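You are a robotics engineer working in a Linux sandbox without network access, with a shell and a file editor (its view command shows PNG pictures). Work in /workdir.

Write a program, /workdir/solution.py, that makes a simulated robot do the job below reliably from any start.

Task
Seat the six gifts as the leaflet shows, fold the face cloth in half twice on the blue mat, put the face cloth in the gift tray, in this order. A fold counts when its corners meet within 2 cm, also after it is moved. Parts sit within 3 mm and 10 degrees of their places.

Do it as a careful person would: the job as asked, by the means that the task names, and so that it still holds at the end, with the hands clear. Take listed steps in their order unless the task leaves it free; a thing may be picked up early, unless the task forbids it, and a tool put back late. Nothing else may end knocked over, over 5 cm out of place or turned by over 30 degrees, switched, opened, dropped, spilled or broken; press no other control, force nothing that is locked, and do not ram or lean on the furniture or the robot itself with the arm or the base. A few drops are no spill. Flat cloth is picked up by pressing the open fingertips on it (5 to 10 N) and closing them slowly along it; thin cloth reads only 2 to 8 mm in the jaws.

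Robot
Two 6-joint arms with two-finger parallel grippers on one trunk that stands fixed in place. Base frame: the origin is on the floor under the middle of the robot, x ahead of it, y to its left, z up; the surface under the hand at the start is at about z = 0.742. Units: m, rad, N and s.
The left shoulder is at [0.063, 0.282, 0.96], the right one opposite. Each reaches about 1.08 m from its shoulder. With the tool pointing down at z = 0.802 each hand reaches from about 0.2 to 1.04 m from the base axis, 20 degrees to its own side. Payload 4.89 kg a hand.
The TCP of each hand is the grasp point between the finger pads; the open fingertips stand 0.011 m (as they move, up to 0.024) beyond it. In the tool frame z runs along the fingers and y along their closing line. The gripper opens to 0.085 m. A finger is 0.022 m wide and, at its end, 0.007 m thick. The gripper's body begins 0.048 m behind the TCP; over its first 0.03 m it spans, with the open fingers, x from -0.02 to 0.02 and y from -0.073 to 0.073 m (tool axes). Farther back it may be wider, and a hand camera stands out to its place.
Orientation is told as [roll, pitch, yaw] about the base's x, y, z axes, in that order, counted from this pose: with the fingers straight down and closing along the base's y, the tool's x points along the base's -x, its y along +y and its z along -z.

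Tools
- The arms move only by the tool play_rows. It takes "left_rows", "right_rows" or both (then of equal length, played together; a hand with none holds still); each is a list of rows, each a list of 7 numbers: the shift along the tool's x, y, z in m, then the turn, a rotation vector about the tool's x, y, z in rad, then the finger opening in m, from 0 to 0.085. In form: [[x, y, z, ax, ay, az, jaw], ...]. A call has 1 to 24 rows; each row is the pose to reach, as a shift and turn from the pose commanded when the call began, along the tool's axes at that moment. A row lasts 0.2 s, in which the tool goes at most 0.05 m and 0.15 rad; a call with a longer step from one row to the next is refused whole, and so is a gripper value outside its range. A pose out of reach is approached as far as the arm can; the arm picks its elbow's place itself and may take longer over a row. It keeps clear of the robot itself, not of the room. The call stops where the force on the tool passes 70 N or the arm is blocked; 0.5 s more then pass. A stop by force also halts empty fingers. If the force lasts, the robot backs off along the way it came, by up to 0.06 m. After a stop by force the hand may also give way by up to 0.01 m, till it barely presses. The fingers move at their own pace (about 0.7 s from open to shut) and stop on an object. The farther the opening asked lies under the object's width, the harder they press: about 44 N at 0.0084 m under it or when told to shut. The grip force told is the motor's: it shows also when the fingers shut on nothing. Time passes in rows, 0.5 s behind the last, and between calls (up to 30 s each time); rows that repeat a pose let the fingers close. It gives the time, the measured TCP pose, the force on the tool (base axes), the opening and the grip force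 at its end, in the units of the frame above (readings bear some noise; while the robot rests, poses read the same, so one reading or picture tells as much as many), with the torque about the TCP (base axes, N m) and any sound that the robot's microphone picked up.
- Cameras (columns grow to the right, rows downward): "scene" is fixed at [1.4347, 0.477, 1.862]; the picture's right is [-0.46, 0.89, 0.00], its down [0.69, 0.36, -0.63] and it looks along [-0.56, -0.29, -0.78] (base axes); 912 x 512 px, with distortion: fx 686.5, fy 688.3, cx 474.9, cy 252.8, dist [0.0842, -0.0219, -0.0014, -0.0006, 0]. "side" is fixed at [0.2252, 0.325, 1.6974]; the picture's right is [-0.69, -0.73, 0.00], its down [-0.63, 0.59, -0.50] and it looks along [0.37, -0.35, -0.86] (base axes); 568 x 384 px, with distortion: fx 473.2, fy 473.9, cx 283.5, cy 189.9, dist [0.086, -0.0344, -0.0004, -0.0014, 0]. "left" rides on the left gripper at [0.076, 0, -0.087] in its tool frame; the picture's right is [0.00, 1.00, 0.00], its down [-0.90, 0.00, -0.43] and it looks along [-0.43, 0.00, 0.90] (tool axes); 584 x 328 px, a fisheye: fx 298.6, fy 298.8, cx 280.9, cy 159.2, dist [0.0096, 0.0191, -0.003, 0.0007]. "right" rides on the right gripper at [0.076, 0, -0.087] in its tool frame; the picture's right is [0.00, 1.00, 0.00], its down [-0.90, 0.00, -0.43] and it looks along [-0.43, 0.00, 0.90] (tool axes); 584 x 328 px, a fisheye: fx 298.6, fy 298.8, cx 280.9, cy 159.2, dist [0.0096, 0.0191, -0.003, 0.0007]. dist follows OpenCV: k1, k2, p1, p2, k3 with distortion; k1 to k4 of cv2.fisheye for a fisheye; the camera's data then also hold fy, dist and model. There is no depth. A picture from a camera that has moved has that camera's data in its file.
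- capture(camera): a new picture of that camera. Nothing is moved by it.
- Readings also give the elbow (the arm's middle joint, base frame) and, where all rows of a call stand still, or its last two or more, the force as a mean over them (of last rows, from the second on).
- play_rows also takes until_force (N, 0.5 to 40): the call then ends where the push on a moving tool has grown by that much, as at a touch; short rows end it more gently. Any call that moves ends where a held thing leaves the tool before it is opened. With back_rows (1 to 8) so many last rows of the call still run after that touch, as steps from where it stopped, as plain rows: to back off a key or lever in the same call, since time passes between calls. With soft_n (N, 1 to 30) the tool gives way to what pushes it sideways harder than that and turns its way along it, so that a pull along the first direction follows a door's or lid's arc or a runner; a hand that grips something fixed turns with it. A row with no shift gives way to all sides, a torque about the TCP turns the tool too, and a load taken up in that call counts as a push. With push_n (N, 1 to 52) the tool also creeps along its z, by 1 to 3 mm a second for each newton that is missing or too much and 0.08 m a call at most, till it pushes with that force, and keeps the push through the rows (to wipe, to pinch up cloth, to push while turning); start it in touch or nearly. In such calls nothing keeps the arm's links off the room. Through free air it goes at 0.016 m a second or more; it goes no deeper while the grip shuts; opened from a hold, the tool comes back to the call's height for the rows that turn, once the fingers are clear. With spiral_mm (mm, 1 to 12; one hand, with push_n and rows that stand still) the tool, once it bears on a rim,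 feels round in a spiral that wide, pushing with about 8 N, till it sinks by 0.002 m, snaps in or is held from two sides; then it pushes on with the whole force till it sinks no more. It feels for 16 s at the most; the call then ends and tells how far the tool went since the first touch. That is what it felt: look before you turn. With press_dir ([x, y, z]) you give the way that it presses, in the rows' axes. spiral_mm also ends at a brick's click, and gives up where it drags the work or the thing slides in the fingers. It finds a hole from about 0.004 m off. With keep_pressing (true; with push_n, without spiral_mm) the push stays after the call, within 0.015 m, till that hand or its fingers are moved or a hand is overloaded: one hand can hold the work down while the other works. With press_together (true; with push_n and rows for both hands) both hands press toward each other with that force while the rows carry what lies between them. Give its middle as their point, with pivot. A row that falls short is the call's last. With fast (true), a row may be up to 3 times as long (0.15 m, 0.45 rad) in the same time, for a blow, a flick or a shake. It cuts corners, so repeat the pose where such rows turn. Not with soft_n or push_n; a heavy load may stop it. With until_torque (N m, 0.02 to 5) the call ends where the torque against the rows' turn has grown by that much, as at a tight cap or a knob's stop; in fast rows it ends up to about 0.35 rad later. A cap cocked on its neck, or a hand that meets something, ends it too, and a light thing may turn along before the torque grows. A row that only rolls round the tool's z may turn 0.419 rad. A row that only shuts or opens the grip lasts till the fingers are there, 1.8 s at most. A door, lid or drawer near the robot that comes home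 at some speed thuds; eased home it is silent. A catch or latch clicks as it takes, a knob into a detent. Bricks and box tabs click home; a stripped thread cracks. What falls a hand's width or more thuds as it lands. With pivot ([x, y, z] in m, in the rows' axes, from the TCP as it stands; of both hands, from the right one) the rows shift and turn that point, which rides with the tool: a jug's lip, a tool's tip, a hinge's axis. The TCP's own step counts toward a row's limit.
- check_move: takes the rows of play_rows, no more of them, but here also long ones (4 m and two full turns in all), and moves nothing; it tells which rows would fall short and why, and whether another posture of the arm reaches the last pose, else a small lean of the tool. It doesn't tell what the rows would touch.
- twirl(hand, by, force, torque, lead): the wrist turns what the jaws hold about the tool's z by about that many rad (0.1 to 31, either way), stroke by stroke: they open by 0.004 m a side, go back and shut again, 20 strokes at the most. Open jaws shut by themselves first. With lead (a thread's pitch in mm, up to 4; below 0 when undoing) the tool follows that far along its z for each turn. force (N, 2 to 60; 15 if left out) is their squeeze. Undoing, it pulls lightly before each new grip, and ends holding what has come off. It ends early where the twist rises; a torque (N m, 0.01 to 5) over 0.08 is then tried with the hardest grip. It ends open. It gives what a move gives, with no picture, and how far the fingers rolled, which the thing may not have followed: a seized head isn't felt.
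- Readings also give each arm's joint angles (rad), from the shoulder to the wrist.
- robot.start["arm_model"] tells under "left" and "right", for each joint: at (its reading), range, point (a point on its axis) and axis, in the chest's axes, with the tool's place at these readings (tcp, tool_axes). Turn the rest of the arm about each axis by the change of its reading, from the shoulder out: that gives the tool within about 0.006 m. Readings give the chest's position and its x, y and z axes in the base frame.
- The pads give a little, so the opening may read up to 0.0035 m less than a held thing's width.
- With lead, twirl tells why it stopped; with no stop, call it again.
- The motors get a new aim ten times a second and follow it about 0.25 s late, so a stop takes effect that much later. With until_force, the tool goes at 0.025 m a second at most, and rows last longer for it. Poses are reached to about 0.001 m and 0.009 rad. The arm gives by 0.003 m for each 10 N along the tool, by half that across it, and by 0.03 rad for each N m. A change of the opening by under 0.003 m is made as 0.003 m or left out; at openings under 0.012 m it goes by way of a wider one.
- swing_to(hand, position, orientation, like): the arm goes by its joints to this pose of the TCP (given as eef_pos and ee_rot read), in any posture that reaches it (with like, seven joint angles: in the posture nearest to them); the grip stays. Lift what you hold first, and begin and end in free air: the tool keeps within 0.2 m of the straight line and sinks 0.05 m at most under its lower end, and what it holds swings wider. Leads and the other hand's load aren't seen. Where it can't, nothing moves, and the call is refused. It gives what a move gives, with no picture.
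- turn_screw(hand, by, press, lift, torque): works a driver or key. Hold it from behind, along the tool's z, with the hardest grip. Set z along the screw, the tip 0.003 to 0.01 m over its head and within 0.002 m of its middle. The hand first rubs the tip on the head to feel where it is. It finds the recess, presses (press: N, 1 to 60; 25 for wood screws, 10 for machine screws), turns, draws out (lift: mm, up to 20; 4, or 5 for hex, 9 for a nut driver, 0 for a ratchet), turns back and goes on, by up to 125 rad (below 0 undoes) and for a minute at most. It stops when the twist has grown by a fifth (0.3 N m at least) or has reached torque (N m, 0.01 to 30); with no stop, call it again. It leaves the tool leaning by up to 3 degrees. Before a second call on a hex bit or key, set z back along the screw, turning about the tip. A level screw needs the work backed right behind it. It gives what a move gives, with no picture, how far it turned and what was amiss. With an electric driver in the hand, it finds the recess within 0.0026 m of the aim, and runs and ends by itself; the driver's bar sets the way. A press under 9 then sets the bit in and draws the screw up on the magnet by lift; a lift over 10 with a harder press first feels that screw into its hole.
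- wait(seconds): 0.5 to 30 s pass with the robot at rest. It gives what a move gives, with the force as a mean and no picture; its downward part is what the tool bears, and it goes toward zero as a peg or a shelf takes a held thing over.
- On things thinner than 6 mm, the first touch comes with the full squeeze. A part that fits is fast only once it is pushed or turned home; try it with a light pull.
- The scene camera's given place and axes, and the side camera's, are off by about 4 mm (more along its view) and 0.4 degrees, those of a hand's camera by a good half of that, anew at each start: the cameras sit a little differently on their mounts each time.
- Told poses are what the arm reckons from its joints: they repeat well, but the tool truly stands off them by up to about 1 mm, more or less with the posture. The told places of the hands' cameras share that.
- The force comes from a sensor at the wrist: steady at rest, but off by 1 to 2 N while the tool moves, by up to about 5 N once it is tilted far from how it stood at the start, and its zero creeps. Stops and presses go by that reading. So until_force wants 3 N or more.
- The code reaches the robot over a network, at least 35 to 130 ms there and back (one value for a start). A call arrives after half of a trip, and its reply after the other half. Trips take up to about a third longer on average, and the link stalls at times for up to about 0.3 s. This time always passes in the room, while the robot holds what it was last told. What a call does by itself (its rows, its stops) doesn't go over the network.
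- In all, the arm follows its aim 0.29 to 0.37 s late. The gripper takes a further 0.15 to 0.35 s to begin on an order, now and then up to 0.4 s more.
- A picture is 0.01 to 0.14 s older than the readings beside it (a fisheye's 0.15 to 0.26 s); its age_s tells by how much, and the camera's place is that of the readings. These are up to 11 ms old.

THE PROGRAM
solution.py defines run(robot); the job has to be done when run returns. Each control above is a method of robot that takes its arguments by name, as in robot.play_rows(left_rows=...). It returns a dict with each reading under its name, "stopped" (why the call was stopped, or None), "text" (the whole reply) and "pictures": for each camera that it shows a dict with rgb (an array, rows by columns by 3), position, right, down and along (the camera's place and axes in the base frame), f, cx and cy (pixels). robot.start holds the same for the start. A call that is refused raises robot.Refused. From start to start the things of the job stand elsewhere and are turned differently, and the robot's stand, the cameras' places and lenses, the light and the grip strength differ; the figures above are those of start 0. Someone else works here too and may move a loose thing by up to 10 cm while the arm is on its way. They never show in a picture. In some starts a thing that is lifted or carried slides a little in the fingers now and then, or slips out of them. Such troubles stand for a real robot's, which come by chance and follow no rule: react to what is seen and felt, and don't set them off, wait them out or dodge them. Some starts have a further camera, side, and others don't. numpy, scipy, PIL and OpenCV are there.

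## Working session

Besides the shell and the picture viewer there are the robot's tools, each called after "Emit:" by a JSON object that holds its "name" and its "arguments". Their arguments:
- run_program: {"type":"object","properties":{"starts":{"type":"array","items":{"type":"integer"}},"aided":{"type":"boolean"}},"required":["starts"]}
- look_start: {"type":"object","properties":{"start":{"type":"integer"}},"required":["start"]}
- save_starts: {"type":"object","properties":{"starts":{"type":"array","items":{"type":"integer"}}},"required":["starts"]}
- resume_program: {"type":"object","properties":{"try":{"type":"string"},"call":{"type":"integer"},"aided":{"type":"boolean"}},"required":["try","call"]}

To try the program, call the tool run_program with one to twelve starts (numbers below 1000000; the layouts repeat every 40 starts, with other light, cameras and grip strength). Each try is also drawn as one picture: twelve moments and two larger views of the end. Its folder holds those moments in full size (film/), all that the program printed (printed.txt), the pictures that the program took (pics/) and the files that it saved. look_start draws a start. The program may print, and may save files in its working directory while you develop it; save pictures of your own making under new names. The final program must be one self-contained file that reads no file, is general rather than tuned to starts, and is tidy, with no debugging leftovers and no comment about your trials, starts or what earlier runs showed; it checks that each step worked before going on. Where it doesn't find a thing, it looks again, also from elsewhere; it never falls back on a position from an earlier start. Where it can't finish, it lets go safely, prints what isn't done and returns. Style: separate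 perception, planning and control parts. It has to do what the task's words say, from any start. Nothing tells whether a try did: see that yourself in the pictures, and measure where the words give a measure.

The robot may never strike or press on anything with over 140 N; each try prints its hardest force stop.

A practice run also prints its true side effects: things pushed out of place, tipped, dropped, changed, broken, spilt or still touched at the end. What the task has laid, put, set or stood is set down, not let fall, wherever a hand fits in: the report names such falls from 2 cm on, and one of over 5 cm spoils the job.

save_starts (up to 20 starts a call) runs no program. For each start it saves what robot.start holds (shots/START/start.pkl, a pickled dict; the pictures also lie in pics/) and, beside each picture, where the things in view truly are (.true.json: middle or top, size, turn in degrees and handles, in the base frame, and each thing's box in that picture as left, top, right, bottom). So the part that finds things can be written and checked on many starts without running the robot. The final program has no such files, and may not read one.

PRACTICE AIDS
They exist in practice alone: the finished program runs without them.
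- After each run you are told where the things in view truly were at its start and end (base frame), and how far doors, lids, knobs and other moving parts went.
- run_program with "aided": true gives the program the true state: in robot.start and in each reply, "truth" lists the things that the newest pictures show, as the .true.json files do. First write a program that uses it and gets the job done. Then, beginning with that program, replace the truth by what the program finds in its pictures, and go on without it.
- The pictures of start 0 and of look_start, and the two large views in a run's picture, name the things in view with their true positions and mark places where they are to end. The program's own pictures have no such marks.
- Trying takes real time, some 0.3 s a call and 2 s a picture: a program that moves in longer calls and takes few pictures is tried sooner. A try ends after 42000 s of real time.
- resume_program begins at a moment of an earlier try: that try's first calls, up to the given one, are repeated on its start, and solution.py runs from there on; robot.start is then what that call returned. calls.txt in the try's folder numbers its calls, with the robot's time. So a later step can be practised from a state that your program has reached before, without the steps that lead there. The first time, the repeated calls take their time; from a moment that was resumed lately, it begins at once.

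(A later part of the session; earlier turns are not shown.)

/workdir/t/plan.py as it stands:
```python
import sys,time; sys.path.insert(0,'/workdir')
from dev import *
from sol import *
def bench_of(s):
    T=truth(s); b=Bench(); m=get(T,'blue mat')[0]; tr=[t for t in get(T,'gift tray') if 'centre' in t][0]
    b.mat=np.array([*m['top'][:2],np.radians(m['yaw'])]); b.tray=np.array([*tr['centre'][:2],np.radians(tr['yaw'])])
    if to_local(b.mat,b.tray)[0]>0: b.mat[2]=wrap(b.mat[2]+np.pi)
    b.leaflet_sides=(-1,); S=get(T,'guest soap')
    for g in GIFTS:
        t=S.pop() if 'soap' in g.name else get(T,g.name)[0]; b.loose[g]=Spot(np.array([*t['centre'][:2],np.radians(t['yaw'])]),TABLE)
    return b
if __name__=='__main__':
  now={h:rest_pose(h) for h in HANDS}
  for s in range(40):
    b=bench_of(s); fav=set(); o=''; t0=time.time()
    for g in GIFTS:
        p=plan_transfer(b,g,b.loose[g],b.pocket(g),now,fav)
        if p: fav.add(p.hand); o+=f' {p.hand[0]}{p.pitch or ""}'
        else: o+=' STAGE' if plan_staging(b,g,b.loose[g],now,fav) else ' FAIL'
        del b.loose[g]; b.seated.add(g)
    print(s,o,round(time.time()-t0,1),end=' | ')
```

```bash
cd /workdir && cat src/60_control.py
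```

```text
# ======================================================================================
# Control
# ======================================================================================

ALL_YAWS = np.radians(np.arange(-180, 180, 30))


class Setback(Exception):
    """A move did not go as planned; the step has to look again and start over."""


def persist(arms, step, tries, failure):
    """Do a step, letting go and starting it over after each setback."""
    last = None
    for _ in range(tries):
        try:
            return step()
        except Setback as setback:
            last = setback
            arms.let_go()
    raise Unfinished(f"{failure} ({last})")


class Arms:
    """Moves the two hands and keeps their latest readings."""

    def __init__(self, robot, bench):
        self.robot, self.bench, self.readings = robot, bench, robot.start
        self.openings = {hand: min(OPEN, max(0.0, self.width(hand))) for hand in HANDS}

    def width(self, hand):
        return self.readings[hand + "_width"]

    def holds(self, hand):
        return self.readings[hand + "_grip_force"] > 3 and self.width(hand) > 0.002

    def force(self, hand):
        return np.array(self.readings[hand + "_ft_force"])

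    def pose(self, hand):
        roll, pitch, yaw = self.readings[hand + "_ee_rot"]
        return Pose(np.array(self.readings[hand + "_eef_pos"]), tool_axes(yaw, pitch, roll),
                    self.openings[hand])

    def poses(self):
        return {hand: self.pose(hand) for hand in HANDS}

    def is_at(self, hand, goal):
        now = self.pose(hand)
        return norm(now.position - goal.position) < 0.012 and turn_between(now, goal) < 0.08

    def play(self, paths, **options):
        """Play one pose a row for each hand; tells whether a touch that was asked for ended it."""
        for first in range(0, len(next(iter(paths.values()))), 24):
            rows = {}
            for hand, path in paths.items():
                now = self.pose(hand)
                rows[hand + "_rows"] = [np.concatenate([
                    (pose.position - now.position) @ now.axes,
                    Rotation.from_matrix(now.axes.T @ pose.axes).as_rotvec(),
                    [np.clip(pose.opening, 0, OPEN)]]).tolist() for pose in path[first:first + 24]]
            try:
                self.readings = self.robot.play_rows(**rows, **options)
            except self.robot.Refused as refusal:
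                raise Setback(f"a move was refused: {refusal}") from refusal
            self.openings.update({hand: rows[hand + "_rows"][-1][6] for hand in paths})
            stopped = self.readings["stopped"]
            if stopped and ("spiral_mm" in options or "as was asked" in stopped):
                return True
            if stopped:
                raise Setback(stopped)
        if "out of reach" in self.readings["text"] and not all(self.is_at(h, p[-1]) for h, p in paths.items()):
            raise Setback("a hand fell short")
        return False

    def follow(self, ways, step=0.04, turn=0.13, **options):
        """Lead the hands together along straight lines through their poses."""
        paths = {hand: [self.pose(hand)] for hand in ways}
        for goals in zip(*ways.values()):
            count, excess = 1, np.inf
            while excess > 1:
                share = np.linspace(0, 1, count + 1)
                legs = [sweep(hand, paths[hand][-1], goal, share) for hand, goal in zip(ways, goals)]
                excess = max(max(norm(a.position - b.position) / step, turn_between(a, b) / turn)
                             for leg in legs for a, b in zip(leg, leg[1:]))
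                count = max(count + 1, int(count * excess))
            for hand, leg in zip(ways, legs):
                paths[hand] += leg[1:]
        return self.play({hand: path[1:] + path[-1:] for hand, path in paths.items()}, **options)

    def move(self, hand, *way, **options):
        return self.follow({hand: way}, **options)

    def grip(self, hand, opening):
        """Open or shut the fingers and wait until they are there or hold something."""
        for _ in range(3):
            before = self.width(hand)
            self.play({hand: [self.pose(hand)._replace(opening=opening)] * 2})
            if abs(self.width(hand) - opening) < 0.002 or abs(self.width(hand) - before) < 0.0005:
                return

    def rise(self, hand, z):
        """Lift the fingertips to at least a height, drawing the arm in if it is at full stretch."""
        now = self.pose(hand)
        if tips(now)[2] < z - 0.005:
            goal = shifted(now, UP * (z - tips(now)[2]))
            lacking = max(0.0, 0.01 - posture(hand, goal).slack)
            self.move(hand, shifted(goal, lacking * unit(ARM_BASE[hand] - goal.position)))

    def travel(self, hand, goal):
        """Go to a pose through free air, sending the other arm to rest if it is in the way."""
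        other = HANDS[hand == "left"]
        if self._try_route(hand, goal):
            return
        for resting in (other, hand, other):
            if self._try_route(resting, rest_pose(resting)) and self._try_route(hand, goal):
                return
        raise Setback(f"the {hand} arm has no free way")

    def clear_way(self, hand, way):
        """Send the other arm to rest if it stands near these poses."""
        other = HANDS[hand == "left"]
        beside = posture(other, self.pose(other))
        if min(arm_gap(posture(hand, pose), beside) for pose in way) < 0.03:
            if not self._try_route(other, rest_pose(other)):
                raise Setback(f"the {other} arm is in the way")

    def clear_view(self, hand, target):
        """Send the other arm to rest if it may hide what this hand is to look at."""
        other = HANDS[hand == "left"]
        if norm((posture(other, self.pose(other)).centres - target)[:, :2]).min() < 0.28:
            self._try_route(other, rest_pose(other))

    def _try_route(self, hand, goal):
        other = HANDS[hand == "left"]
        beside = posture(other, self.pose(other))
        way = (arm_gap(posture(hand, goal), beside) > 0.01
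               and self.bench.route(hand, self.pose(hand), goal, beside))
        if way:
            with suppress(Setback):
                self.move(hand, *way)
        return self.is_at(hand, goal)

    def let_go(self):
        """Set down whatever the hands hold, open them and lift them clear."""
        for hand in HANDS:
            for step in (self._lower, self._open, lambda h: self.rise(h, TABLE + 0.11)):
                with suppress(Setback):
                    step(hand)

    def _lower(self, hand):
        if self.holds(hand):
            now = self.pose(hand)
            self.move(hand, shifted(now, UP * min(0.0, TABLE + 0.012 - tips(now)[2])),
                      step=0.005, until_force=5)

    def _open(self, hand):
        self.grip(hand, np.clip(self.width(hand) + 0.007, 0.03, OPEN))

    def rest(self, hand):
        if norm(self.pose(hand).position - rest_pose(hand).position) > 0.02:
            self.travel(hand, rest_pose(hand))


class Eyes:
    """Takes pictures, moving a hand where that is needed, and keeps the bench up to date."""

    def __init__(self, robot, arms, bench):
        self.robot, self.arms, self.bench = robot, arms, bench
        self.fixed = [name for name in robot.start["pictures"] if name not in HANDS] or ["scene"]
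        self.balances, self.mounts = {}, {}

    def view(self, camera, picture=None):
        if picture is None:
            time.sleep(0.3)  # pictures lag, so the arm has to have been still for a moment
            picture = self.robot.capture(camera=camera)["pictures"][camera]
        view = View(picture, self.balances.get(camera), self.mounts.get(camera),
                    self.arms.width(camera) if camera in HANDS else None)
        self.balances[camera] = view.balance
        return view

    def look_at(self, target, distance, hands=HANDS, yaws=ALL_YAWS, raised=0.0):
        plan = plan_look(self.bench, hands, target, distance, yaws, raised, self.arms.poses())
        if plan is None:
            return None
        try:
            self.arms.travel(*plan)
        except Setback:
            return None
        return self.view(plan[0])

    def peer(self, corner, inward, aside=0.0):
        """A close view of a corner from above it, or from a little outside it; or None."""
        hands = sorted(HANDS, key=lambda hand: hand not in self.mounts)
        targets = corner + at_height(turned([(-0.015, -0.015), (0.055, 0), (0, 0.055)], inward - np.pi / 4))
        for scale in (1.0, 1.3):
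            place = corner + scale * at_height(-aside * direction(inward), 0.155)
            plan = plan_peer(self.bench, hands, targets, place, self.arms.poses())
            if plan:
                self.arms.travel(*plan)
                return self.view(plan[0])
        return None

    def look_around(self):
        """Views of the mat from one place after another."""
        for camera in self.fixed:
            yield self.view(camera)
        for spot in ((0, 0), (-0.22, 0), (0.22, 0), (-0.1, 0.15), (-0.1, -0.15)):
            view = self.look_at(at_height(to_world(self.bench.mat, spot), TABLE), 0.42)
            if view:
                yield view

    def survey(self):
        """Find the mat, the leaflet and the tray; gives the views that were used."""
        bench = self.bench
        views = [self.view(*item) for item in self.robot.start["pictures"].items()]
        bench.mat = find_mat(views) if views else None
        if bench.mat is None:
            for hand in HANDS:
                self.arms.rise(hand, rest_pose(hand).position[2])
                views.append(self.view(hand))
                self.arms.rest(hand)
            views += [self.view(camera) for camera in self.fixed]
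            bench.mat = find_mat(views)
        if bench.mat is None:
            raise Unfinished("the blue mat was not found")
        for hand in HANDS:
            self.arms.rise(hand, TABLE + LEAFLET_HEIGHT + 0.04)
        overview = self.look_at(at_height(bench.mat, TABLE), 0.46)
        views += [overview] if overview else []
        bench.leaflet_sides = (leaflet_side(views, bench.mat),)
        self.find_tray(views)
        return views

    def find_tray(self, views=(), may_move=True):
        mat, earlier = self.bench.mat, self.bench.tray if self.mounts else None
        found = [find_tray(view, mat, earlier) for view in views]
        further = (find_tray(view, mat, earlier) for view in (self.look_around() if may_move else ()))
        for score, pose in itertools.chain(sorted(found, key=lambda f: -f[0]), further):
            if score > 0.4:
                self.bench.tray = pose
                return
        raise Setback("the gift tray was not found")

    def track_tray(self, view):
        """Update the tray from a close view; tells whether it could be measured exactly."""
        bench = self.bench
        pose = measure_tray(view, bench.tray)
        if pose is None:
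            pose = measure_tray(view, find_tray(view, bench.mat, bench.tray if self.mounts else None)[1])
        if pose is not None:
            bench.tray = pose
        return pose is not None

    def view_insert(self, hands, turn, distance):
        """A view of the insert from one side, in which the tray has been measured."""
        target = at_height(to_world(self.bench.tray, box(*INSERT).mean(0)), INSERT_TOP)
        yaws = heading(target - ARM_BASE[hands[0]]) + turn + np.array([-0.3, 0.0, 0.3])
        view = self.look_at(target, distance, hands, yaws)
        if view and not self.track_tray(view):
            self.find_tray()
            raise Setback("the tray is not where it was")
        return view

    def views_of_insert(self, hand, sides):
        views = []
        for turn, distance in sides:
            before = self.bench.tray
            view = self.view_insert([hand], turn, distance)
            if views and norm(before[:2] - self.bench.tray[:2]) > (0.004 if hand in self.mounts else 0.016):
                raise Setback("the tray has moved")
            views += [view] if view else []
        return views

    def calibrate(self, hand):
        """Find how a hand's camera sits on its mount, from views of the insert from all sides."""
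        views = self.views_of_insert(hand, ((0.0, 0.3), (-1.7, 0.2), (1.7, 0.2)))
        self.mounts[hand] = np.zeros(6)
        if len(views) > 1:
            shots = [shot for view in views for shot in tray_shots(view, self.bench.tray)]
            self.bench.tray, self.mounts[hand], _ = fit_edges(
                shots, self.bench.tray, (0.014, 0.006, 0.002), fit_mount=True)

    def check_gifts(self):
        """Look at the insert from two sides and keep as seated only the gifts that show so."""
        hand = min(self.mounts or HANDS, key=lambda h: norm(ARM_BASE[h][:2] - self.bench.tray[:2]))
        views = self.views_of_insert(hand, ((-1.2, 0.2), (1.2, 0.2)))
        views += self.views_of_insert(hand, ((0.0, 0.2),)) if len(views) < 2 else []
        self.bench.seated = {gift for gift in GIFTS if sits_in(views, gift, self.bench.pocket(gift))}
        for gift in self.bench.seated:
            self.bench.loose.pop(gift, None)

    def find_gift(self, gift, views=()):
        chart = Chart(self.bench.mat, MAT + (0.16, 0.04), 0.002)
        found = [spot_gift(view, gift, chart, self.bench.tray) for view in views]
        further = (spot_gift(view, gift, chart, self.bench.tray) for view in self.look_around())
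        while not found or max(f[0] for f in found) < (0.55 if gift.period else 0.72):
            sighting = next(further, None)
            if sighting is None:
                break
            found.append(sighting)
        score, spot = max(found, key=lambda f: f[0])
        if score < 0.3:
            raise Unfinished(f"the {gift.name} was not found")
        self.bench.loose[gift] = spot

    def find_cloth(self, z=TABLE + 0.004, distance=0.48):
        """The cloth, its outline taken to be at a height, from a hand's view that shows all of it."""
        bench = self.bench
        guesses = [bench.cloth.mean(0)] if len(bench.cloth) else []
        guesses += [to_world(bench.mat, (x, 0)) for x in (0.0, 0.2, -0.2)]
        cloth = None
        for count in range(5):
            target = at_height(guesses[0], z)
            hands = sorted(HANDS, key=lambda h: (h not in self.mounts, norm(ARM_BASE[h] - target)))
            for hand in hands[::-1] if count == 3 else hands:
                self.arms.clear_view(hand, target)
                view = self.look_at(target, distance + 0.03 * min(count, 2), [hand], raised=0.14)
                if view:
                    break
            shown = view or self.view(self.fixed[0])
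            outline, whole = cloth_outline(shown, bench.mat, z)
            if outline is None:
                guesses.append(guesses.pop(0))
                continue
            bench.cloth, guesses[0] = outline[::10], outline.mean(0)
            cloth = Cloth(outline, outline_tips(outline), top_corners(shown, outline, z + 0.004))
            if whole and view:
                break
        if cloth is None:
            raise Unfinished("the face cloth was not found")
        return cloth

    def gift_near(self, view, gift, point, span=0.24):
        """The exact spot of a gift that lies near a point in a close view, or None."""
        score, spot = spot_gift(view, gift, Chart((*point[:2], 0.0), (span, span), 0.0015),
                                self.bench.tray)
        return measure_gift(view, gift, spot) if score > 0.45 else None


class GiftPacker:
    """Seats the gifts in the insert, one after the other."""

    def __init__(self, arms, eyes, bench):
        self.arms, self.eyes, self.bench = arms, eyes, bench

    def seat_all(self):
        for _ in range(3):
            for gift in GIFTS:
                if gift not in self.bench.seated:
                    persist(self.arms, lambda: self.seat(gift), 7, f"the {gift.name} is not seated")
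            persist(self.arms, self.eyes.check_gifts, 3, "the gifts could not be checked")
            if len(self.bench.seated) == len(GIFTS):
                return
        raise Unfinished("not seated: " + ", ".join(g.name for g in GIFTS if g not in self.bench.seated))

    def seat(self, gift):
        if gift not in self.bench.loose:
            self.eyes.find_gift(gift)
        for _ in range(3):
            plan, stage = self.approach(gift)
            origin = self.bench.loose[gift]
            hang = self.pick_up(gift, plan)
            if stage is None:
                return self.insert(gift, plan, hang, origin)
            self.put_aside(gift, plan, hang, stage)
        raise Setback(f"the {gift.name} cannot be brought to its pocket")

    def plan(self, gift):
        """A transfer to the pocket, or else to a stage; one askew on the tray goes by a stage."""
        bench, now, favoured = self.bench, self.arms.poses(), self.eyes.mounts
        spot = bench.loose[gift]
        plan = plan_transfer(bench, gift, spot, bench.pocket(gift), now, favoured)
        if plan and spot.foot <= TRAY_FLOOR:
            return plan, None
        stage = plan_staging(bench, gift, spot, now, favoured)
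        if stage is None:
            del bench.loose[gift]
            raise Setback(f"no hand can take the {gift.name}")
        return plan_transfer(bench, gift, spot, stage, now, favoured), stage

    def approach(self, gift):
        """Hover over a gift until a close view shows it right under the hand."""
        for _ in range(4):
            plan, stage = self.plan(gift)
            if plan.hand not in self.eyes.mounts:
                self.eyes.calibrate(plan.hand)
            expected = self.bench.loose.pop(gift)
            grasp = gift_grasp(gift, expected, plan.yaw, plan.pitch)
            self.arms.travel(plan.hand, shifted(grasp, UP * HOVER)._replace(
                opening=min(OPEN, grasp.opening + plan.spread)))
            spot = self.eyes.gift_near(self.eyes.view(plan.hand), gift, expected.pose)
            if spot is None:
                raise Setback(f"the {gift.name} is not where it was")
            twist = wrap(spot.pose[2] - expected.pose[2], gift.period) if gift.period else 0.0
            spot.pose[2] = expected.pose[2] + twist
            self.bench.loose[gift] = spot
            if norm(spot.pose[:2] - expected.pose[:2]) < 0.008 and abs(twist) < 0.12:
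                return plan, stage
        raise Setback(f"the {gift.name} could not be measured")

    def pick_up(self, gift, plan):
        """Grip a gift; gives how far its foot hangs below the TCP."""
        arms, hand, spot = self.arms, plan.hand, self.bench.loose.pop(gift)
        grasp = gift_grasp(gift, spot, plan.yaw, plan.pitch)
        spread = grasp._replace(opening=arms.openings[hand])
        arms.move(hand, shifted(spread, UP * 0.028))
        if arms.move(hand, spread, step=0.005, until_force=8):
            raise Setback("a finger met something")
        arms.grip(hand, grasp.opening - 0.0055)
        if not arms.holds(hand) or arms.width(hand) > grasp.opening + 0.003:
            raise Setback(f"the {gift.name} is not in the fingers")
        return arms.pose(hand).position[2] - spot.foot

    def held_at(self, gift, plan, hang, goal):
        """The hand's pose that has the held gift standing at a spot."""
        end = gift_grasp(gift, goal, plan.yaw + plan.turn, plan.pitch)
        return Pose(at_height(end.position, goal.foot + hang), end.axes, self.arms.openings[plan.hand])

    def carry(self, gift, plan, hang, goal):
        arms, hand, end = self.arms, plan.hand, self.held_at(gift, plan, hang, goal)
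        if self.bench.margin(hand, end) < -0.005:
            raise Setback("the place is out of this hand's reach")
        way = carry_way(self.bench, gift, hand, arms.pose(hand), end, hang)
        arms.clear_way(hand, way)
        arms.move(hand, *way, step=0.016, turn=0.1)

    def lower(self, hand, end):
        """Go down until the held gift touches; gives how far above the end pose that was."""
        arms = self.arms
        above = shifted(end, UP * (arms.pose(hand).position[2] - end.position[2]))
        arms.move(hand, above, shifted(end, UP * min(0.02, above.position[2] - end.position[2])), step=0.012)
        arms.move(hand, shifted(end, -UP * 0.01), step=0.002, until_force=5)
        return arms.pose(hand).position[2] - end.position[2]

    def release(self, hand):
        self.arms.grip(hand, self.arms.width(hand) + 0.007)
        self.arms.move(hand, shifted(self.arms.pose(hand), UP * HOVER))

    def put_aside(self, gift, plan, hang, spot):
        self.carry(gift, plan, hang, spot)
        self.lower(plan.hand, self.held_at(gift, plan, hang, spot))
        self.release(plan.hand)
        self.bench.loose[gift] = spot

    def insert(self, gift, plan, hang, origin):
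        """Set the held gift into its pocket, and see that it sits there."""
        arms, hand = self.arms, plan.hand
        try:
            self.hover(gift, plan, hang)
        except Setback:
            if arms.holds(hand):
                self.put_aside(gift, plan._replace(turn=0.0), hang, origin)
                self.eyes.find_tray()
            raise
        if self.lower(hand, self.held_at(gift, plan, hang, self.bench.pocket(gift))) > 0.0065:
            arms.play({hand: [arms.pose(hand)] * 3}, push_n=7, spiral_mm=4)
        self.release(hand)
        arms.grip(hand, OPEN)
        view = self.eyes.view(hand)
        self.eyes.track_tray(view)
        if not sits_in([view], gift, self.bench.pocket(gift)):
            spot = self.eyes.gift_near(view, gift, self.bench.pocket(gift).pose)
            self.bench.loose.update({gift: spot} if spot else {})
            raise Setback(f"the {gift.name} did not go into its pocket")
        self.bench.seated.add(gift)

    def hover(self, gift, plan, hang):
        """Carry the gift on until a close view shows its pocket right under it."""
        for _ in range(4):
            aim = self.bench.pocket(gift)
            self.carry(gift, plan, hang, aim)
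            if not self.eyes.track_tray(self.eyes.view(plan.hand)):
                self.eyes.find_tray([self.eyes.view(camera) for camera in self.eyes.fixed], False)
            elif norm(self.bench.pocket(gift).pose[:2] - aim.pose[:2]) < 0.008:
                return
        raise Setback("the pocket could not be measured")
```

```bash
cd /workdir && cat exp/dbg.py; echo -------; cat exp/c1.py; echo ------; cat build.py res.py lg.sh; echo; cat sq.py; echo -----; cat t/one.py
```

```text
import pickle,functools,traceback
np.set_printoptions(precision=4,suppress=True,linewidth=250)
LOG=open('log.txt','w'); TR={}; ST={'n':0,'t':0}
def log(*a): print(f"[{ST['n']} t{ST['t']:.0f}]",*a,file=LOG,flush=True)
class Spy:
    def __init__(s,r): s.r=r; s.start=r.start; s.Refused=r.Refused; s.note(r.start)
    def note(s,r):
        ST['t']=r.get('time',ST['t'])
        for n in {t['name'] for t in r.get('truth') or []}: TR[n]=[t for t in r['truth'] if t['name']==n]
    def __getattr__(s,n):
        def f(**k):
            r=getattr(s.r,n)(**k); ST['n']+=1; s.note(r)
            if r.get('stopped') and 'as was asked' not in r['stopped']: log('STOP',r['stopped'])
            if 'sound' in r.get('text','').lower(): log('SOUND',[l for l in r['text'].split('\n') if 'sound' in l.lower()])
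            if n=='capture':
                with open('caps.pkl','ab') as o: pickle.dump(dict(n=ST['n'],t=ST['t'],cam=k['camera'],truth=r.get('truth'),width=ST['arms'].readings.get(k['camera']+'_width'),mount=ST['eyes'].mounts.get(k['camera']),mat=ST['eyes'].bench.mat,tray=ST['eyes'].bench.tray,who=[f.name for f in traceback.extract_stack()[-8:-1] if f.name!='g']),o)
            return r
        return f
def after(cls,name,fn=None):
    o=getattr(cls,name) if cls else globals()[name]
    def g(*a,**k):
        try: r=o(*a,**k)
        except (Setback,Unfinished) as e:
            A=ST['arms']; getattr(e,'logged',0) or log(name,'!!',str(e)[:70],*([[(A.width(h),A.readings[h+'_grip_force']) for h in HANDS]] if 'fingers' in str(e) else [l[:5]+l[l.find('('):] for l in A.readings['text'].split('\n') if 'out of reach' in l] if 'short' in str(e) else [])); e.logged=1; raise
        if fn: fn(r,*a,**k)
        return r
    setattr(cls,name,g) if cls else globals().__setitem__(name,g)
def terr(gift,pose):
    T=TR.get('guest soap' if 'soap' in gift.name else gift.name)
    if not T: return 'no truth'
    t=min(T,key=lambda t:norm(t['centre'][:2]-pose[:2])); return f"err {((pose[:2]-t['centre'][:2])*1000).round(1)} {wrap(np.degrees(pose[2])-t['yaw'],np.degrees(gift.period)) if gift.period else 0:.0f}deg foot {t['foot_top_z'][0]} tilt {t['tilt']}"
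after(Arms,'__init__',lambda r,s,*a: ST.update(arms=s)); after(Eyes,'__init__',lambda r,s,*a: ST.update(eyes=s))
after(Eyes,'calibrate',lambda r,s,h: log('mount',h,(s.mounts[h]*1000).round(1),'tray',s.bench.tray,[t['centre'] for t in TR.get('gift tray',[]) if 'centre' in t]))
after(GiftPacker,'approach',lambda r,s,g: log(g.name,r[0].hand,np.round(r[0][1:],3),r[1] or '',terr(g,s.bench.loose[g].pose)))
after(GiftPacker,'seat',lambda r,s,g: log('   seated',terr(g,s.bench.pocket(g).pose))); after(Eyes,'find_gift'); after(Arms,'travel')
after(GiftPacker,'lower',lambda r,s,h,e: log('   touch %.1f'%(r*1000),s.arms.force(h)))
after(Eyes,'check_gifts',lambda r,s: log('CHECK',len(s.bench.seated),[terr(g,s.bench.pocket(g).pose) for g in GIFTS if g not in s.bench.seated or 'foot 0.766 tilt 0' not in terr(g,s.bench.pocket(g).pose)]))
after(Arms,'play',lambda r,s,p,**k: 'spiral_mm' in k and log('   spiral',[l[:200] for l in s.readings['text'].split('\n') if ':' not in l[:22] or 'spiral' in l][:2],((s.pose(list(p)[0]).position-list(p.values())[0][0].position)*1000).round(1)))
after(Eyes,'track_tray',lambda r,s,v: r or log('tray lost'))
def own(): return np.array(TR['face cloth'][0]['own_corners'])
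def fc(r,s,*a,**k):
    with open('state%d.pkl'%ST['n'],'wb') as o: pickle.dump(dict(mat=s.bench.mat,tray=s.bench.tray,leaf=s.bench.leaflet_sides,mounts=s.mounts,cloth=s.bench.cloth),o)
    if 'face cloth' not in TR: return log('cloth',round(area(r.outline)/CLOTH**2,2))
    K=own(); log('cloth area %.2f true %.2f'%(area(r.outline)/CLOTH**2,TR['face cloth'][0]['lies_open']),'sides',(norm(K-np.roll(K,-1,0))*1000).round().astype(int),'diag',(norm(K[:2]-K[2:])*1000).round().astype(int),'cand',' '.join('%d:%d/%.1f'%(norm(K[:,:2]-c.point).argmin(),norm(K[:,:2]-c.point).min()*1000,c.likeness) for c in r.corners))
after(Eyes,'find_cloth',fc)
for nm in ('pinch','scoop'): after(ClothFolder,nm,lambda r,s,S,nm=nm: log('   '+nm,[(h[0],round(s.arms.width(h)*1000,1),round(s.arms.readings[h+'_grip_force']),'tilt %.2f'%np.arcsin(abs(S[h][1].axes[2,0]))) for h in S]))
after(ClothFolder,'get_ready',lambda r,s,S,o: TR and log('   aim',[(h[0],int(norm(own()[:,:2]-tips(S[h].take[1])[:2]).argmin()),round(norm(own()[:,:2]-tips(S[h].take[1])[:2]).min()*1000)) for h in S]))
after(ClothFolder,'handle')
def spr(r,s,w):
    if TR:
        K=own()[:,:2]; st=r[1].strip; bm,bs=(int(norm(K-p).argmin()) for p in st[:2]); ST['ord']=[bs,(2*bs-bm)%4,(2*bm-bs)%4,bm]; log('ORDER',ST['ord'],'slant',r[1].slant)
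after(ClothFolder,'spread',spr)
def offs(tag,quad,folds):
    """u: toward the staying end, v: away from the first crease; layers bottom to top"""
    if not TR: return
    K=own()[ST['ord']]; u,v=(unit(quad[1]-quad[0]),unit(quad[1]-quad[2])) if folds==1 else (unit(quad[0]-quad[3]),unit(quad[0]-quad[1]))
    v=leftward(u)*np.sign(leftward(u)@v); ref=quad[[1,1,0,0]] if folds==1 else quad[[0]*4]; D=K[:,:2]-ref; f=lambda a:(a*1000).round().astype(int)
    log(tag,'u',f(D@u),'v',f(D@v),'z',f(K[:,2]-TABLE),'sides',f(norm(quad-np.roll(quad,-1,0))),'' if folds==1 else 'SPREAD %.1f'%(norm(K[:,None,:2]-K[:,:2]).max()*1000))
def peeks(s,pt,out):
    for turn,dist,el in ((0,.15,.9),(.75,.15,.75),(-.75,.15,.75)):
        ch=[(h,camera_on(pt,dist,heading(out)+turn+d+np.pi,-(np.pi/2-el-.445)-.1,.1)) for d in (0,.2,-.2) for h in HANDS]
        ch=[c for c in ch if s.bench.margin(*c)>0 and s.bench.tray_room(posture(*c))>.005]
        if ch:
            with suppress(Setback): s.arms.travel(ch[0][0],shifted(ch[0][1],UP*.05)); s.arms.move(*ch[0]); s.eyes.view(ch[0][0]); s.arms.rise(ch[0][0],CLOTH_HOVER)
def meas(r,s,e,l):
    offs('F%d'%(l//2),r[1],l//2); q=r[1]
    for p in q[:2] if l==2 else q[:1]: s.eyes.look_at(at_height(p,TABLE+.004*l),.2,raised=.2)
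    if l==4: peeks(s,at_height(q[0],TABLE+.015),q[0]-q[2])
after(ClothFolder,'measure',meas)
def fin(r,s,w):
    s.bench.cloth=to_world(s.bench.tray,box(*COMPARTMENT)); c=s.eyes.find_cloth(TABLE+.02,.3)
    if TR:
        K=own()[:,:2]; q=cv2.boxPoints(cv2.minAreaRect(np.float32(c.outline))); q=np.roll(q,-norm(q-K.mean(0)).argmin(),0); st=ST['stack']
        if (leftward(q[1]-q[0])@(q[3]-q[0]))*(leftward(st[1]-st[0])@(st[3]-st[0]))<0: q=q[[0,3,2,1]]
        offs('END',q,2); log('in tray',(to_local(s.bench.tray,q)*1000).round().tolist()); peeks(s,at_height(q[0],TABLE+.03),q[0]-q[2])
after(ClothFolder,'fold_and_stow',fin)
def pst(r,b,st,*a):
    ST['stack']=st
    if r: p=list(r.strokes.values())[0].take[1]; log('stow side',3 if abs(p.axes[:2,1]@unit(st[1]-st[0]))>.7 else 1,'slant',r.slant)
after(None,'plan_stowing',pst)
_run=run
def run(robot):
    t=time.time()
    try: _run(Spy(robot))
    finally: log('real',round(time.time()-t))
-------
EV=open('ev.pkl','ab')
def ev(kind,**k): pickle.dump(dict(kind=kind,n=ST['n'],**k),EV); EV.flush()
def tch(r,s,S): ST['force']=[round(float(s.arms.force(h)[2]-ST['f0'][h]),1) for h in S]
after(ClothFolder,'touch',tch)
after(ClothFolder,'get_ready',lambda r,s,S,o: ST.update(f0={h:s.arms.force(h)[2] for h in S}))
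after(ClothFolder,'scoop',lambda r,s,S: ST.update(w=[round(s.arms.width(h)*1000,1) for h in S],tk=[tips(S[h][1]) for h in S]))
after(None,'unevenness',lambda r,o,q: log('   uneven %.1f'%(r*1000),(norm(q-np.roll(q,1,0))*1000).round()))
def peeks(*a): pass
def KK(): return own()[ST['ord']]
def look(s,p,out,z):
    for a in (0,.085):
        with suppress(Setback):
            if s.eyes.peer(at_height(p,TABLE+z),heading(-out),a): ev('view',p=p,out=out,z=z,K=KK(),quad=ST['quad'])
def meas2(s,exp,l,tag):
    c=s.eyes.find_cloth(TABLE+.004*l+.004*(tag=='END'),.36); q=fitted_quad(c.outline,exp)
    if q is None: raise Setback('a fold went wrong '+tag)
    ST['quad']=q; offs(tag,q,l//2); return c,q
def nudge(s,cloth,q,l,k,target,inw):
    K=KK(); d=target-K[k,:2]; g=1+s.random.uniform(.001,.006)/norm(d); NUDGE_HEIGHT[l]=s.random.choice({2:(.006,.0075,.009),4:(.014,.017,.02)}[l])
    back=s.random.choice((.03,.045)); p=K[k,:2]+back*inw
    s.handle(plan_nudge(s.bench,p,d*g,l),s.touch,cloth,.004); look(s,target,-inw,.005*l)
    ev('nudge',l=l,k=k,K0=K,K1=KK(),shift=d*g,h=NUDGE_HEIGHT[l],back=back,force=ST['force'],quad=q); offs('   nudged %d by %s h%.1f %s'%(k,(d*g*1000).round(),NUDGE_HEIGHT[l]*1000,ST['force']),q,l//2)
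def cycle(s,wp):
    global FIRST_SHORT,SECOND_SHORT,LAYER_LEAD
    R=s.random; SCOOP_DEPTH[1]=.037; SCOOP_INSET[1]=.019; FIRST_SHORT=.037; LAYER_LEAD=.011
    SCOOP_DEPTH.update({1:R.choice((.033,.037,.041)),2:R.choice((.04,.047,.054)),4:R.choice((.043,.05))}); SCOOP_INSET.update({1:R.choice((.015,.02,.026)),2:R.choice((.035,.048,.06)),4:R.choice((.035,.05))})
    FIRST_SHORT=SCOOP_DEPTH[1]-.002; SECOND_SHORT=SCOOP_DEPTH[2]+.004; P=lambda:dict(depth=dict(SCOOP_DEPTH),inset=dict(SCOOP_INSET),w=ST['w'],tk=ST['tk'],force=ST['force'])
    n0=ST['t']; cloth,plan=s.spread(wp); K=KK(); log('PAR',*SCOOP_DEPTH.values(),*SCOOP_INSET.values()); ev('spread',dt=ST['t']-n0)
    s.handle(plan.first,s.scoop,cloth); cloth,q=meas2(s,plan.strip,2,'F1'); ev('F1',K0=K,K1=KK(),quad=q,slant=plan.first.slant,**P())
    u,v=unit(q[1]-q[0]),unit(q[1]-q[2])
    for top,bot,inw in ((1,0,unit(-u-v)),(2,3,unit(u-v))):
        look(s,KK()[bot,:2],-inw,.01)
        for _ in range(2):
            t=KK()[bot,:2]+LAYER_LEAD*u
            if not .005<norm(t-KK()[top,:2])<.045: break
            nudge(s,cloth,q,2,top,t,inw)
    cloth,q=meas2(s,q,2,'F1b'); K=KK(); plan=best_hand(s.bench,second_fold_stroke(q)); q1=q
    s.handle(plan,s.scoop,cloth); cloth,q=meas2(s,stack_of(q),4,'F2'); ev('F2',K0=K,K1=KK(),quad=q,strip=q1,slant=plan.slant,**P())
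    inw=unit(q[2]-q[0]); look(s,q[0],-inw,.02)
    for _ in range(2):
        t=KK()[0,:2]
        if not .005<norm(t-KK()[3,:2])<.045: break
        nudge(s,cloth,q,4,3,t,inw)
    cloth,q=meas2(s,q,4,'F2b'); s.eyes.view_insert([next(iter(s.eyes.mounts))],0.,.25); K=KK(); sides=(3,1) if R.random()<.5 else (1,3); plan=plan_stowing(s.bench,q,sides); q2=q
    s.handle(plan,s.scoop,cloth,.012); S=list(plan.strokes.values())[0]
    turn=heading(S.lead[-1].axes[:,1])-heading(S.take[-1].axes[:,1]); exp=to_world(s.bench.tray,box(*COMPARTMENT).mean(0))+turned(q-q.mean(0),turn); s.bench.cloth=exp
    cloth,q=meas2(s,exp,4,'END'); ev('END',K0=K,K1=KK(),quad=q,stack=q2,exp=exp,side=3 if abs(S.take[1].axes[:2,1]@unit(q2[1]-q2[0]))>.7 else 1,slant=plan.slant,tray=s.bench.tray,**P()); look(s,q[0],q[0]-q[2],.024)
def pack(s):
    s.random=np.random.default_rng(int(abs(s.bench.mat[0])*1e6)); wp=plan_workplace(s.bench)
    for h in HANDS:
        with suppress(Setback):
            if h not in s.eyes.mounts: s.eyes.calibrate(h)
    while time.time()-T0<MINUTES*60:
        try: cycle(s,wp)
        except Setback as e: log('CYCLE FAILED',e); s.arms.let_go()
ClothFolder.pack=pack; T0=time.time(); MINUTES=50
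------
import glob,sys
s=''.join(open(f).read() for f in sorted(glob.glob('/workdir/src/*.py')))
open('/workdir/sol.py','w').write(s)
if len(sys.argv)>1:
    open('/workdir/solution.py','w').write(s+''.join('\n'+open(f).read() for f in sys.argv[1:] if f!='final'))
"""python res.py exp/x.py run:start:n ...  -> solution.py that resumes with the pickled benches (picked by robot time)"""
import sys,pickle,subprocess,numpy as np
S={}
for a in sys.argv[2:]:
    r,s,n=a.split(':'); d='runs/%s_start%s'%(r,s); st=pickle.load(open(d+'/state%s.pkl'%n,'rb'))
    t=[float(l.split()[1]) for l in open(d+'/calls.txt') if l.split()[0]==n][0]; st['n']=int(n); S[t]=st
open('exp/_res.py','w').write('from numpy import array\nSTATES=%s\n'%repr(S)+'''
def _run(robot):
    st=STATES[min(STATES,key=lambda t:abs(t-robot.start['time']))]; ST['n']=st['n']
    bench=Bench(); bench.mat,bench.tray,bench.leaflet_sides,bench.cloth=st['mat'],st['tray'],st['leaf'],st['cloth']; bench.seated=set(GIFTS)
    if 'left_width' not in robot.start: robot.start=robot.wait(seconds=.5)
    robot.start=dict(robot.start,pictures={})
    arms=Arms(robot,bench); eyes=Eyes(robot,arms,bench); eyes.mounts=st['mounts']
    trial(ClothFolder(arms,eyes,bench),arms,eyes,bench,st)
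''')
subprocess.run(['python','build.py','exp/dbg.py','exp/_res.py',sys.argv[1]])
for d in runs/$1*; do echo "== ${d#runs/}"; grep -v "touch\|  seated\|mount\|  err \|spiral\|STOP\|) err " $d/log.txt | sed 's/ t[0-9]*\]/]/' | cut -c1-${3:-230} | uniq -f1 -c | sed 's/^ *1 //' | head -${2:-30}; done

"""sequence of spreading states with grips drawn: python sq.py run_start ..."""
import sys,glob,os,re
sys.path.insert(0,'/workdir/t')
from caps import *; from dev import *; from sol import *
S=.42; N=int(os.environ.get('N',10)); px=1760//N; ims=[]
for a in sys.argv[1:]:
  for d in sorted(glob.glob('runs/%s*'%a)):
    C,F=caps(d); F=F[-len(C):]; L=open(d+'/log.txt').read().split('\n')
    for c,f in zip(C,F):
        k=[i for i,l in enumerate(L) if l.startswith('[%d '%c['n']) and '] cloth' in l]
        if not k: continue
        nxt=list(itertools.takewhile(lambda l:'] cloth' not in l,L[k[0]+1:])); txt=' '.join(nxt)
        if re.search(r'\] (F1|F2|END)',nxt[0] if nxt else ''): continue
        p=loadpic(f); t=get(c['truth'] or [],'face cloth'); ol=cloth_outline(View(p,None,c['mount'],c['width']),c['mat'])[0]
        o=np.array([*(ol.min(0)+ol.max(0))/2,.746]); r=S/px; im=rect(p,o,[0,-1,0],[-1,0,0],S,S,r)[:px,:px].copy(); U=lambda k:(int((o[1]-k[1])/r+px/2),int((o[0]-k[0])/r+px/2))
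        for j,k in enumerate(t[0]['own_corners'] if t else []): cv2.circle(im,U(k),2,(0,255,0),-1); cv2.putText(im,str(j),U(k),0,.4,(0,0,0),1)
        aim=' '.join('%s:%s'%m for l in nxt if 'aim' in l for m in re.findall(r"'., (\d), (\d+)",l.replace("'r'","'r").replace("'l'","'l")))
        w=' '.join(m for l in nxt if 'pinch [' in l or 'scoop [' in l for m in re.findall(r"'[lr]', ([\d.]+)",l))
        cv2.putText(im,d[-3:]+':%d '%c['n']+aim,(2,12),0,.42,(0,255,255),1); cv2.putText(im,('S ' if 'scoop' in txt else '')+w+(' SLIP' if 'left the' in txt else ' !'+txt.split('!!')[1][:12] if '!!' in txt else ''),(2,px-5),0,.42,(0,255,255),1); ims.append(cv2.resize(im,(px,px)))
ims=eval('ims[%s]'%os.environ.get('R',':'))
cv2.imwrite('v/m0.png',np.vstack([np.hstack(ims[i:i+N]+[np.zeros_like(ims[0])]*(N-len(ims[i:i+N]))) for i in range(0,len(ims),N)])); print(len(ims))
-----
import sys; sys.path.insert(0,'/workdir/t')
from caps import *; from sol import *
DS={s['name']:s for s in pickle.load(open('/workdir/v/ds.pkl','rb'))}
def setup(name):
    s=DS[name]; r,k,n=name.split(':'); st=pickle.load(open('/workdir/runs/%s_start%s/state%s.pkl'%(r,k,n),'rb'))
    b=Bench(); b.mat,b.tray,b.leaflet_sides,b.cloth=st['mat'],st['tray'],st['leaf'],st['cloth']; b.seated=set(GIFTS)
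    v=View(loadpic(s['f']),None,s['mount'],s['width']); return s,b,v
```

```bash
cd /workdir && ls -t t/ | head -20; cat $(ls -t t/hem*.py | head -1); echo ----; cat t/mc.py; echo ----; cat t/ev.py; echo ---; cat t/wp.py
```

```text
mc.py
one.py
hem3.py
hem2.py
hem.py
ds.py
cv2v.py
ev.py
wp.py
gap.py
pairs.py
wedge.py
feat.py
states.py
unf.py
fplan.py
tray.py
r65.py
inhand.py
caps.py
exec(open('/workdir/t/hem2.py').read().split('def fit')[0])
for s in R:
    ol=cloth_outline(View(loadpic(s['f']),None,s['mount'],s['width']),s['mat'])[0]
    for r in s['rows']:
        r['on']=(norm(np.linspace(r['a'].point,r['b'].point,20)[:,None]-ol[::3]).min(1)<.012).mean()
        r['rad']={k:norm(r[k].point-ol.mean(0)) for k in 'ab'}
def pc(r,k):
    l=r[k].likeness
    tip=np.interp(r['a'+k],(1,2),(.9,.35))*r['t'+k]
    return max(tip,.9*l**1.5)
def test(name,f,lo=0):
    top=np.array([(max(map(f,s['rows'])),max(s['rows'],key=f)['good']) for s in R if s['rows'] and s['open']>lo])
    print(name,len(top),(top[:,1]<.025).sum(),(top[:,1]<.045).sum(),[(int(((top[:,0]>a)&(top[:,0]<=b)&(top[:,1]<.03)).sum()),int(((top[:,0]>a)&(top[:,0]<=b)).sum())) for a,b in ((0,.1),(.1,.2),(.2,.3),(.3,.45),(.45,1))])
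D=lambda r:norm(r['a'].point-r['b'].point)
for f0,f1 in ((.15,.4),(.15,.7),(.3,.8),(.05,.6)):
  for end in (.27,.28):
    fl=lambda r:np.interp(D(r),(.1,.2,.235,end-.013,end),(f0,f1,1,1,0))
    test('plain %s %s %s'%(f0,f1,end),lambda r:pc(r,'a')*pc(r,'b')*fl(r)); test('  on',lambda r:pc(r,'a')*pc(r,'b')*fl(r)*(.6+.4*r['on'])); test('  e',lambda r:pc(r,'a')*pc(r,'b')*fl(r)*(.6+.4*r['e'].mean()))
----
import sys; sys.path.insert(0,'/workdir/t')
from cv2v import *
R=[]; rng=np.random.default_rng(0); bad=[]
for e in views(sys.argv[1]):
    if not e['vertical']: continue
    K=e['K'][:,:2]; near=np.nonzero(norm(K-e['p'])<.07)[0]; top=K[3] if e['z']>.015 and len(near)==4 else K[[k for k in near if k in (1,2)][0]]
    a=heading(-e['out']); S=direction(a+np.array([-1,1])*np.pi/4); h=measure_corner(e['view'],at_height(e['p']+rng.normal(0,.003,2),TABLE+e['z']),a+rng.normal(0,.04))
    if h is None: print(e['d'][-3:],e['n'],'None'); continue
    r=np.r_[S@h.outer-(K[near]@S.T).min(0),S@(h.top-top)]; R.append(r)
    if abs(r).max()>.003: print(e['d'][-3:],e['n'],len(near),I(r)); bad.append(e['n'])
R=np.array(R); print(len(R),'median',np.median(R,0)*1000,'mad',np.median(abs(R-np.median(R,0)),0)*1480); print(bad)
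----
import sys,glob,pickle
sys.path.insert(0,'/workdir')
from sol import *
def evs(pat):
    for d in sorted(glob.glob('/workdir/runs/%s*'%pat)):
        try: f=open(d+'/ev.pkl','rb')
        except FileNotFoundError: continue
        while 1:
            try: e=pickle.load(f)
            except EOFError: break
            e['d']=d; yield e
I=lambda a:' '.join('%3d'%x for x in np.round(np.atleast_1d(a)*1000))
def uv(q):
    u=unit(q[0]-q[3]+q[1]-q[2]); return u,leftward(u)*np.sign(leftward(u)@(q[0]-q[1]))
if __name__=='__main__':
  E=list(evs(sys.argv[1]))
  for kind in sys.argv[2:]:
    for e in E:
        if e['kind']!=kind: continue
        A,B,q=e['K0'][:,:2],e['K1'][:,:2],e['quad']; h='%s %s:%d'%(kind,e['d'][-3:],e['n'])
        if kind=='F1':
            u=unit(B[0]-B[3]); v=leftward(u)*np.sign(leftward(u)@(q[1]-q[2])); D=B[[1,2]]-B[[0,3]]
            print(h,'d,i',I([e['depth'][1],e['inset'][1]]),'lead',I(D@u),'v',I(D@v),'bottom moved',I((B-A)[[0,3]]@v),'w',e['w'],'F',e['force'],'sl %.2f'%e['slant'])
        if kind=='F2':
            u,v=uv(q); print(h,'d,i',I([e['depth'][2],e['inset'][2]]),'lead0',I((A[[1,2]]-A[[0,3]])@u),'pin',I((e['tk'][0][:2]-A[3])@u),'u',I((B-A[0])@u),'v',I((B-A[0])@v),'w',e['w'],'F',e['force'],'sl %.2f'%e['slant'],'spread',I(norm(B[:,None]-B).max()),e.get('var',''))
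        if kind=='END':
            u0,v0=uv(e['stack']); u,v=uv(q); a,b=A-A.mean(0),B-B.mean(0)
            print(h,'side',e['side'],'d,i',I([e['depth'][4],e['inset'][4]]),'du',I(b@u-a@u0),'dv',I(b@v-a@v0),'w',e['w'],'F',e['force'],'spread',I([norm(A[:,None]-A).max(),norm(B[:,None]-B).max()]),'off',I([(q-e['exp']).mean(0)@k for k in (u,v)]),e.get('var',''))
---
import sys,time; sys.path.insert(0,'/workdir/t')
from plan import *
from multiprocessing import Pool
def one(s):
    b=bench_of(s); t0=time.time(); im=np.full((200,220,3),255,np.uint8); U=lambda P:np.int32(np.stack([110-np.array(P)[...,1]*140,195-np.array(P)[...,0]*140],-1))
    for P,c in ((to_world(b.mat,centred_box(MAT)),(200,120,0)),(to_world(b.tray,centred_box(TRAY)),(0,0,0)),(to_world(b.tray,box(*INSERT)),(200,0,200))): cv2.polylines(im,[U(P)],1,c)
    cv2.polylines(im,[U(to_world(b.mat,[(-.2,-.25),(.2,-.25)]))],0,(0,0,0),2)
    for h in HANDS: cv2.circle(im,tuple(U(ARM_BASE[h])),int(.905*140),(180,180,180))
    try:
        sq=plan_workplace(b); p=plan_folding(b,sq); cv2.polylines(im,[U(sq)],1,(0,0,255)); cv2.polylines(im,[U(sq[[0,3]])],1,(0,0,255),3); cv2.circle(im,tuple(U(sq[2 if p.toward>0 else 1])),4,(0,150,0),-1); l='%.2f'%p.slant
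    except Unfinished: l='NONE'
    cv2.putText(im,'%d %s %.0fs'%(s,l,time.time()-t0),(2,195),0,.5,(0,0,0)); return im
if __name__=='__main__': montage(Pool(2).map(one,range(40)),8,'/workdir/v/m0.png',['']*40)
```

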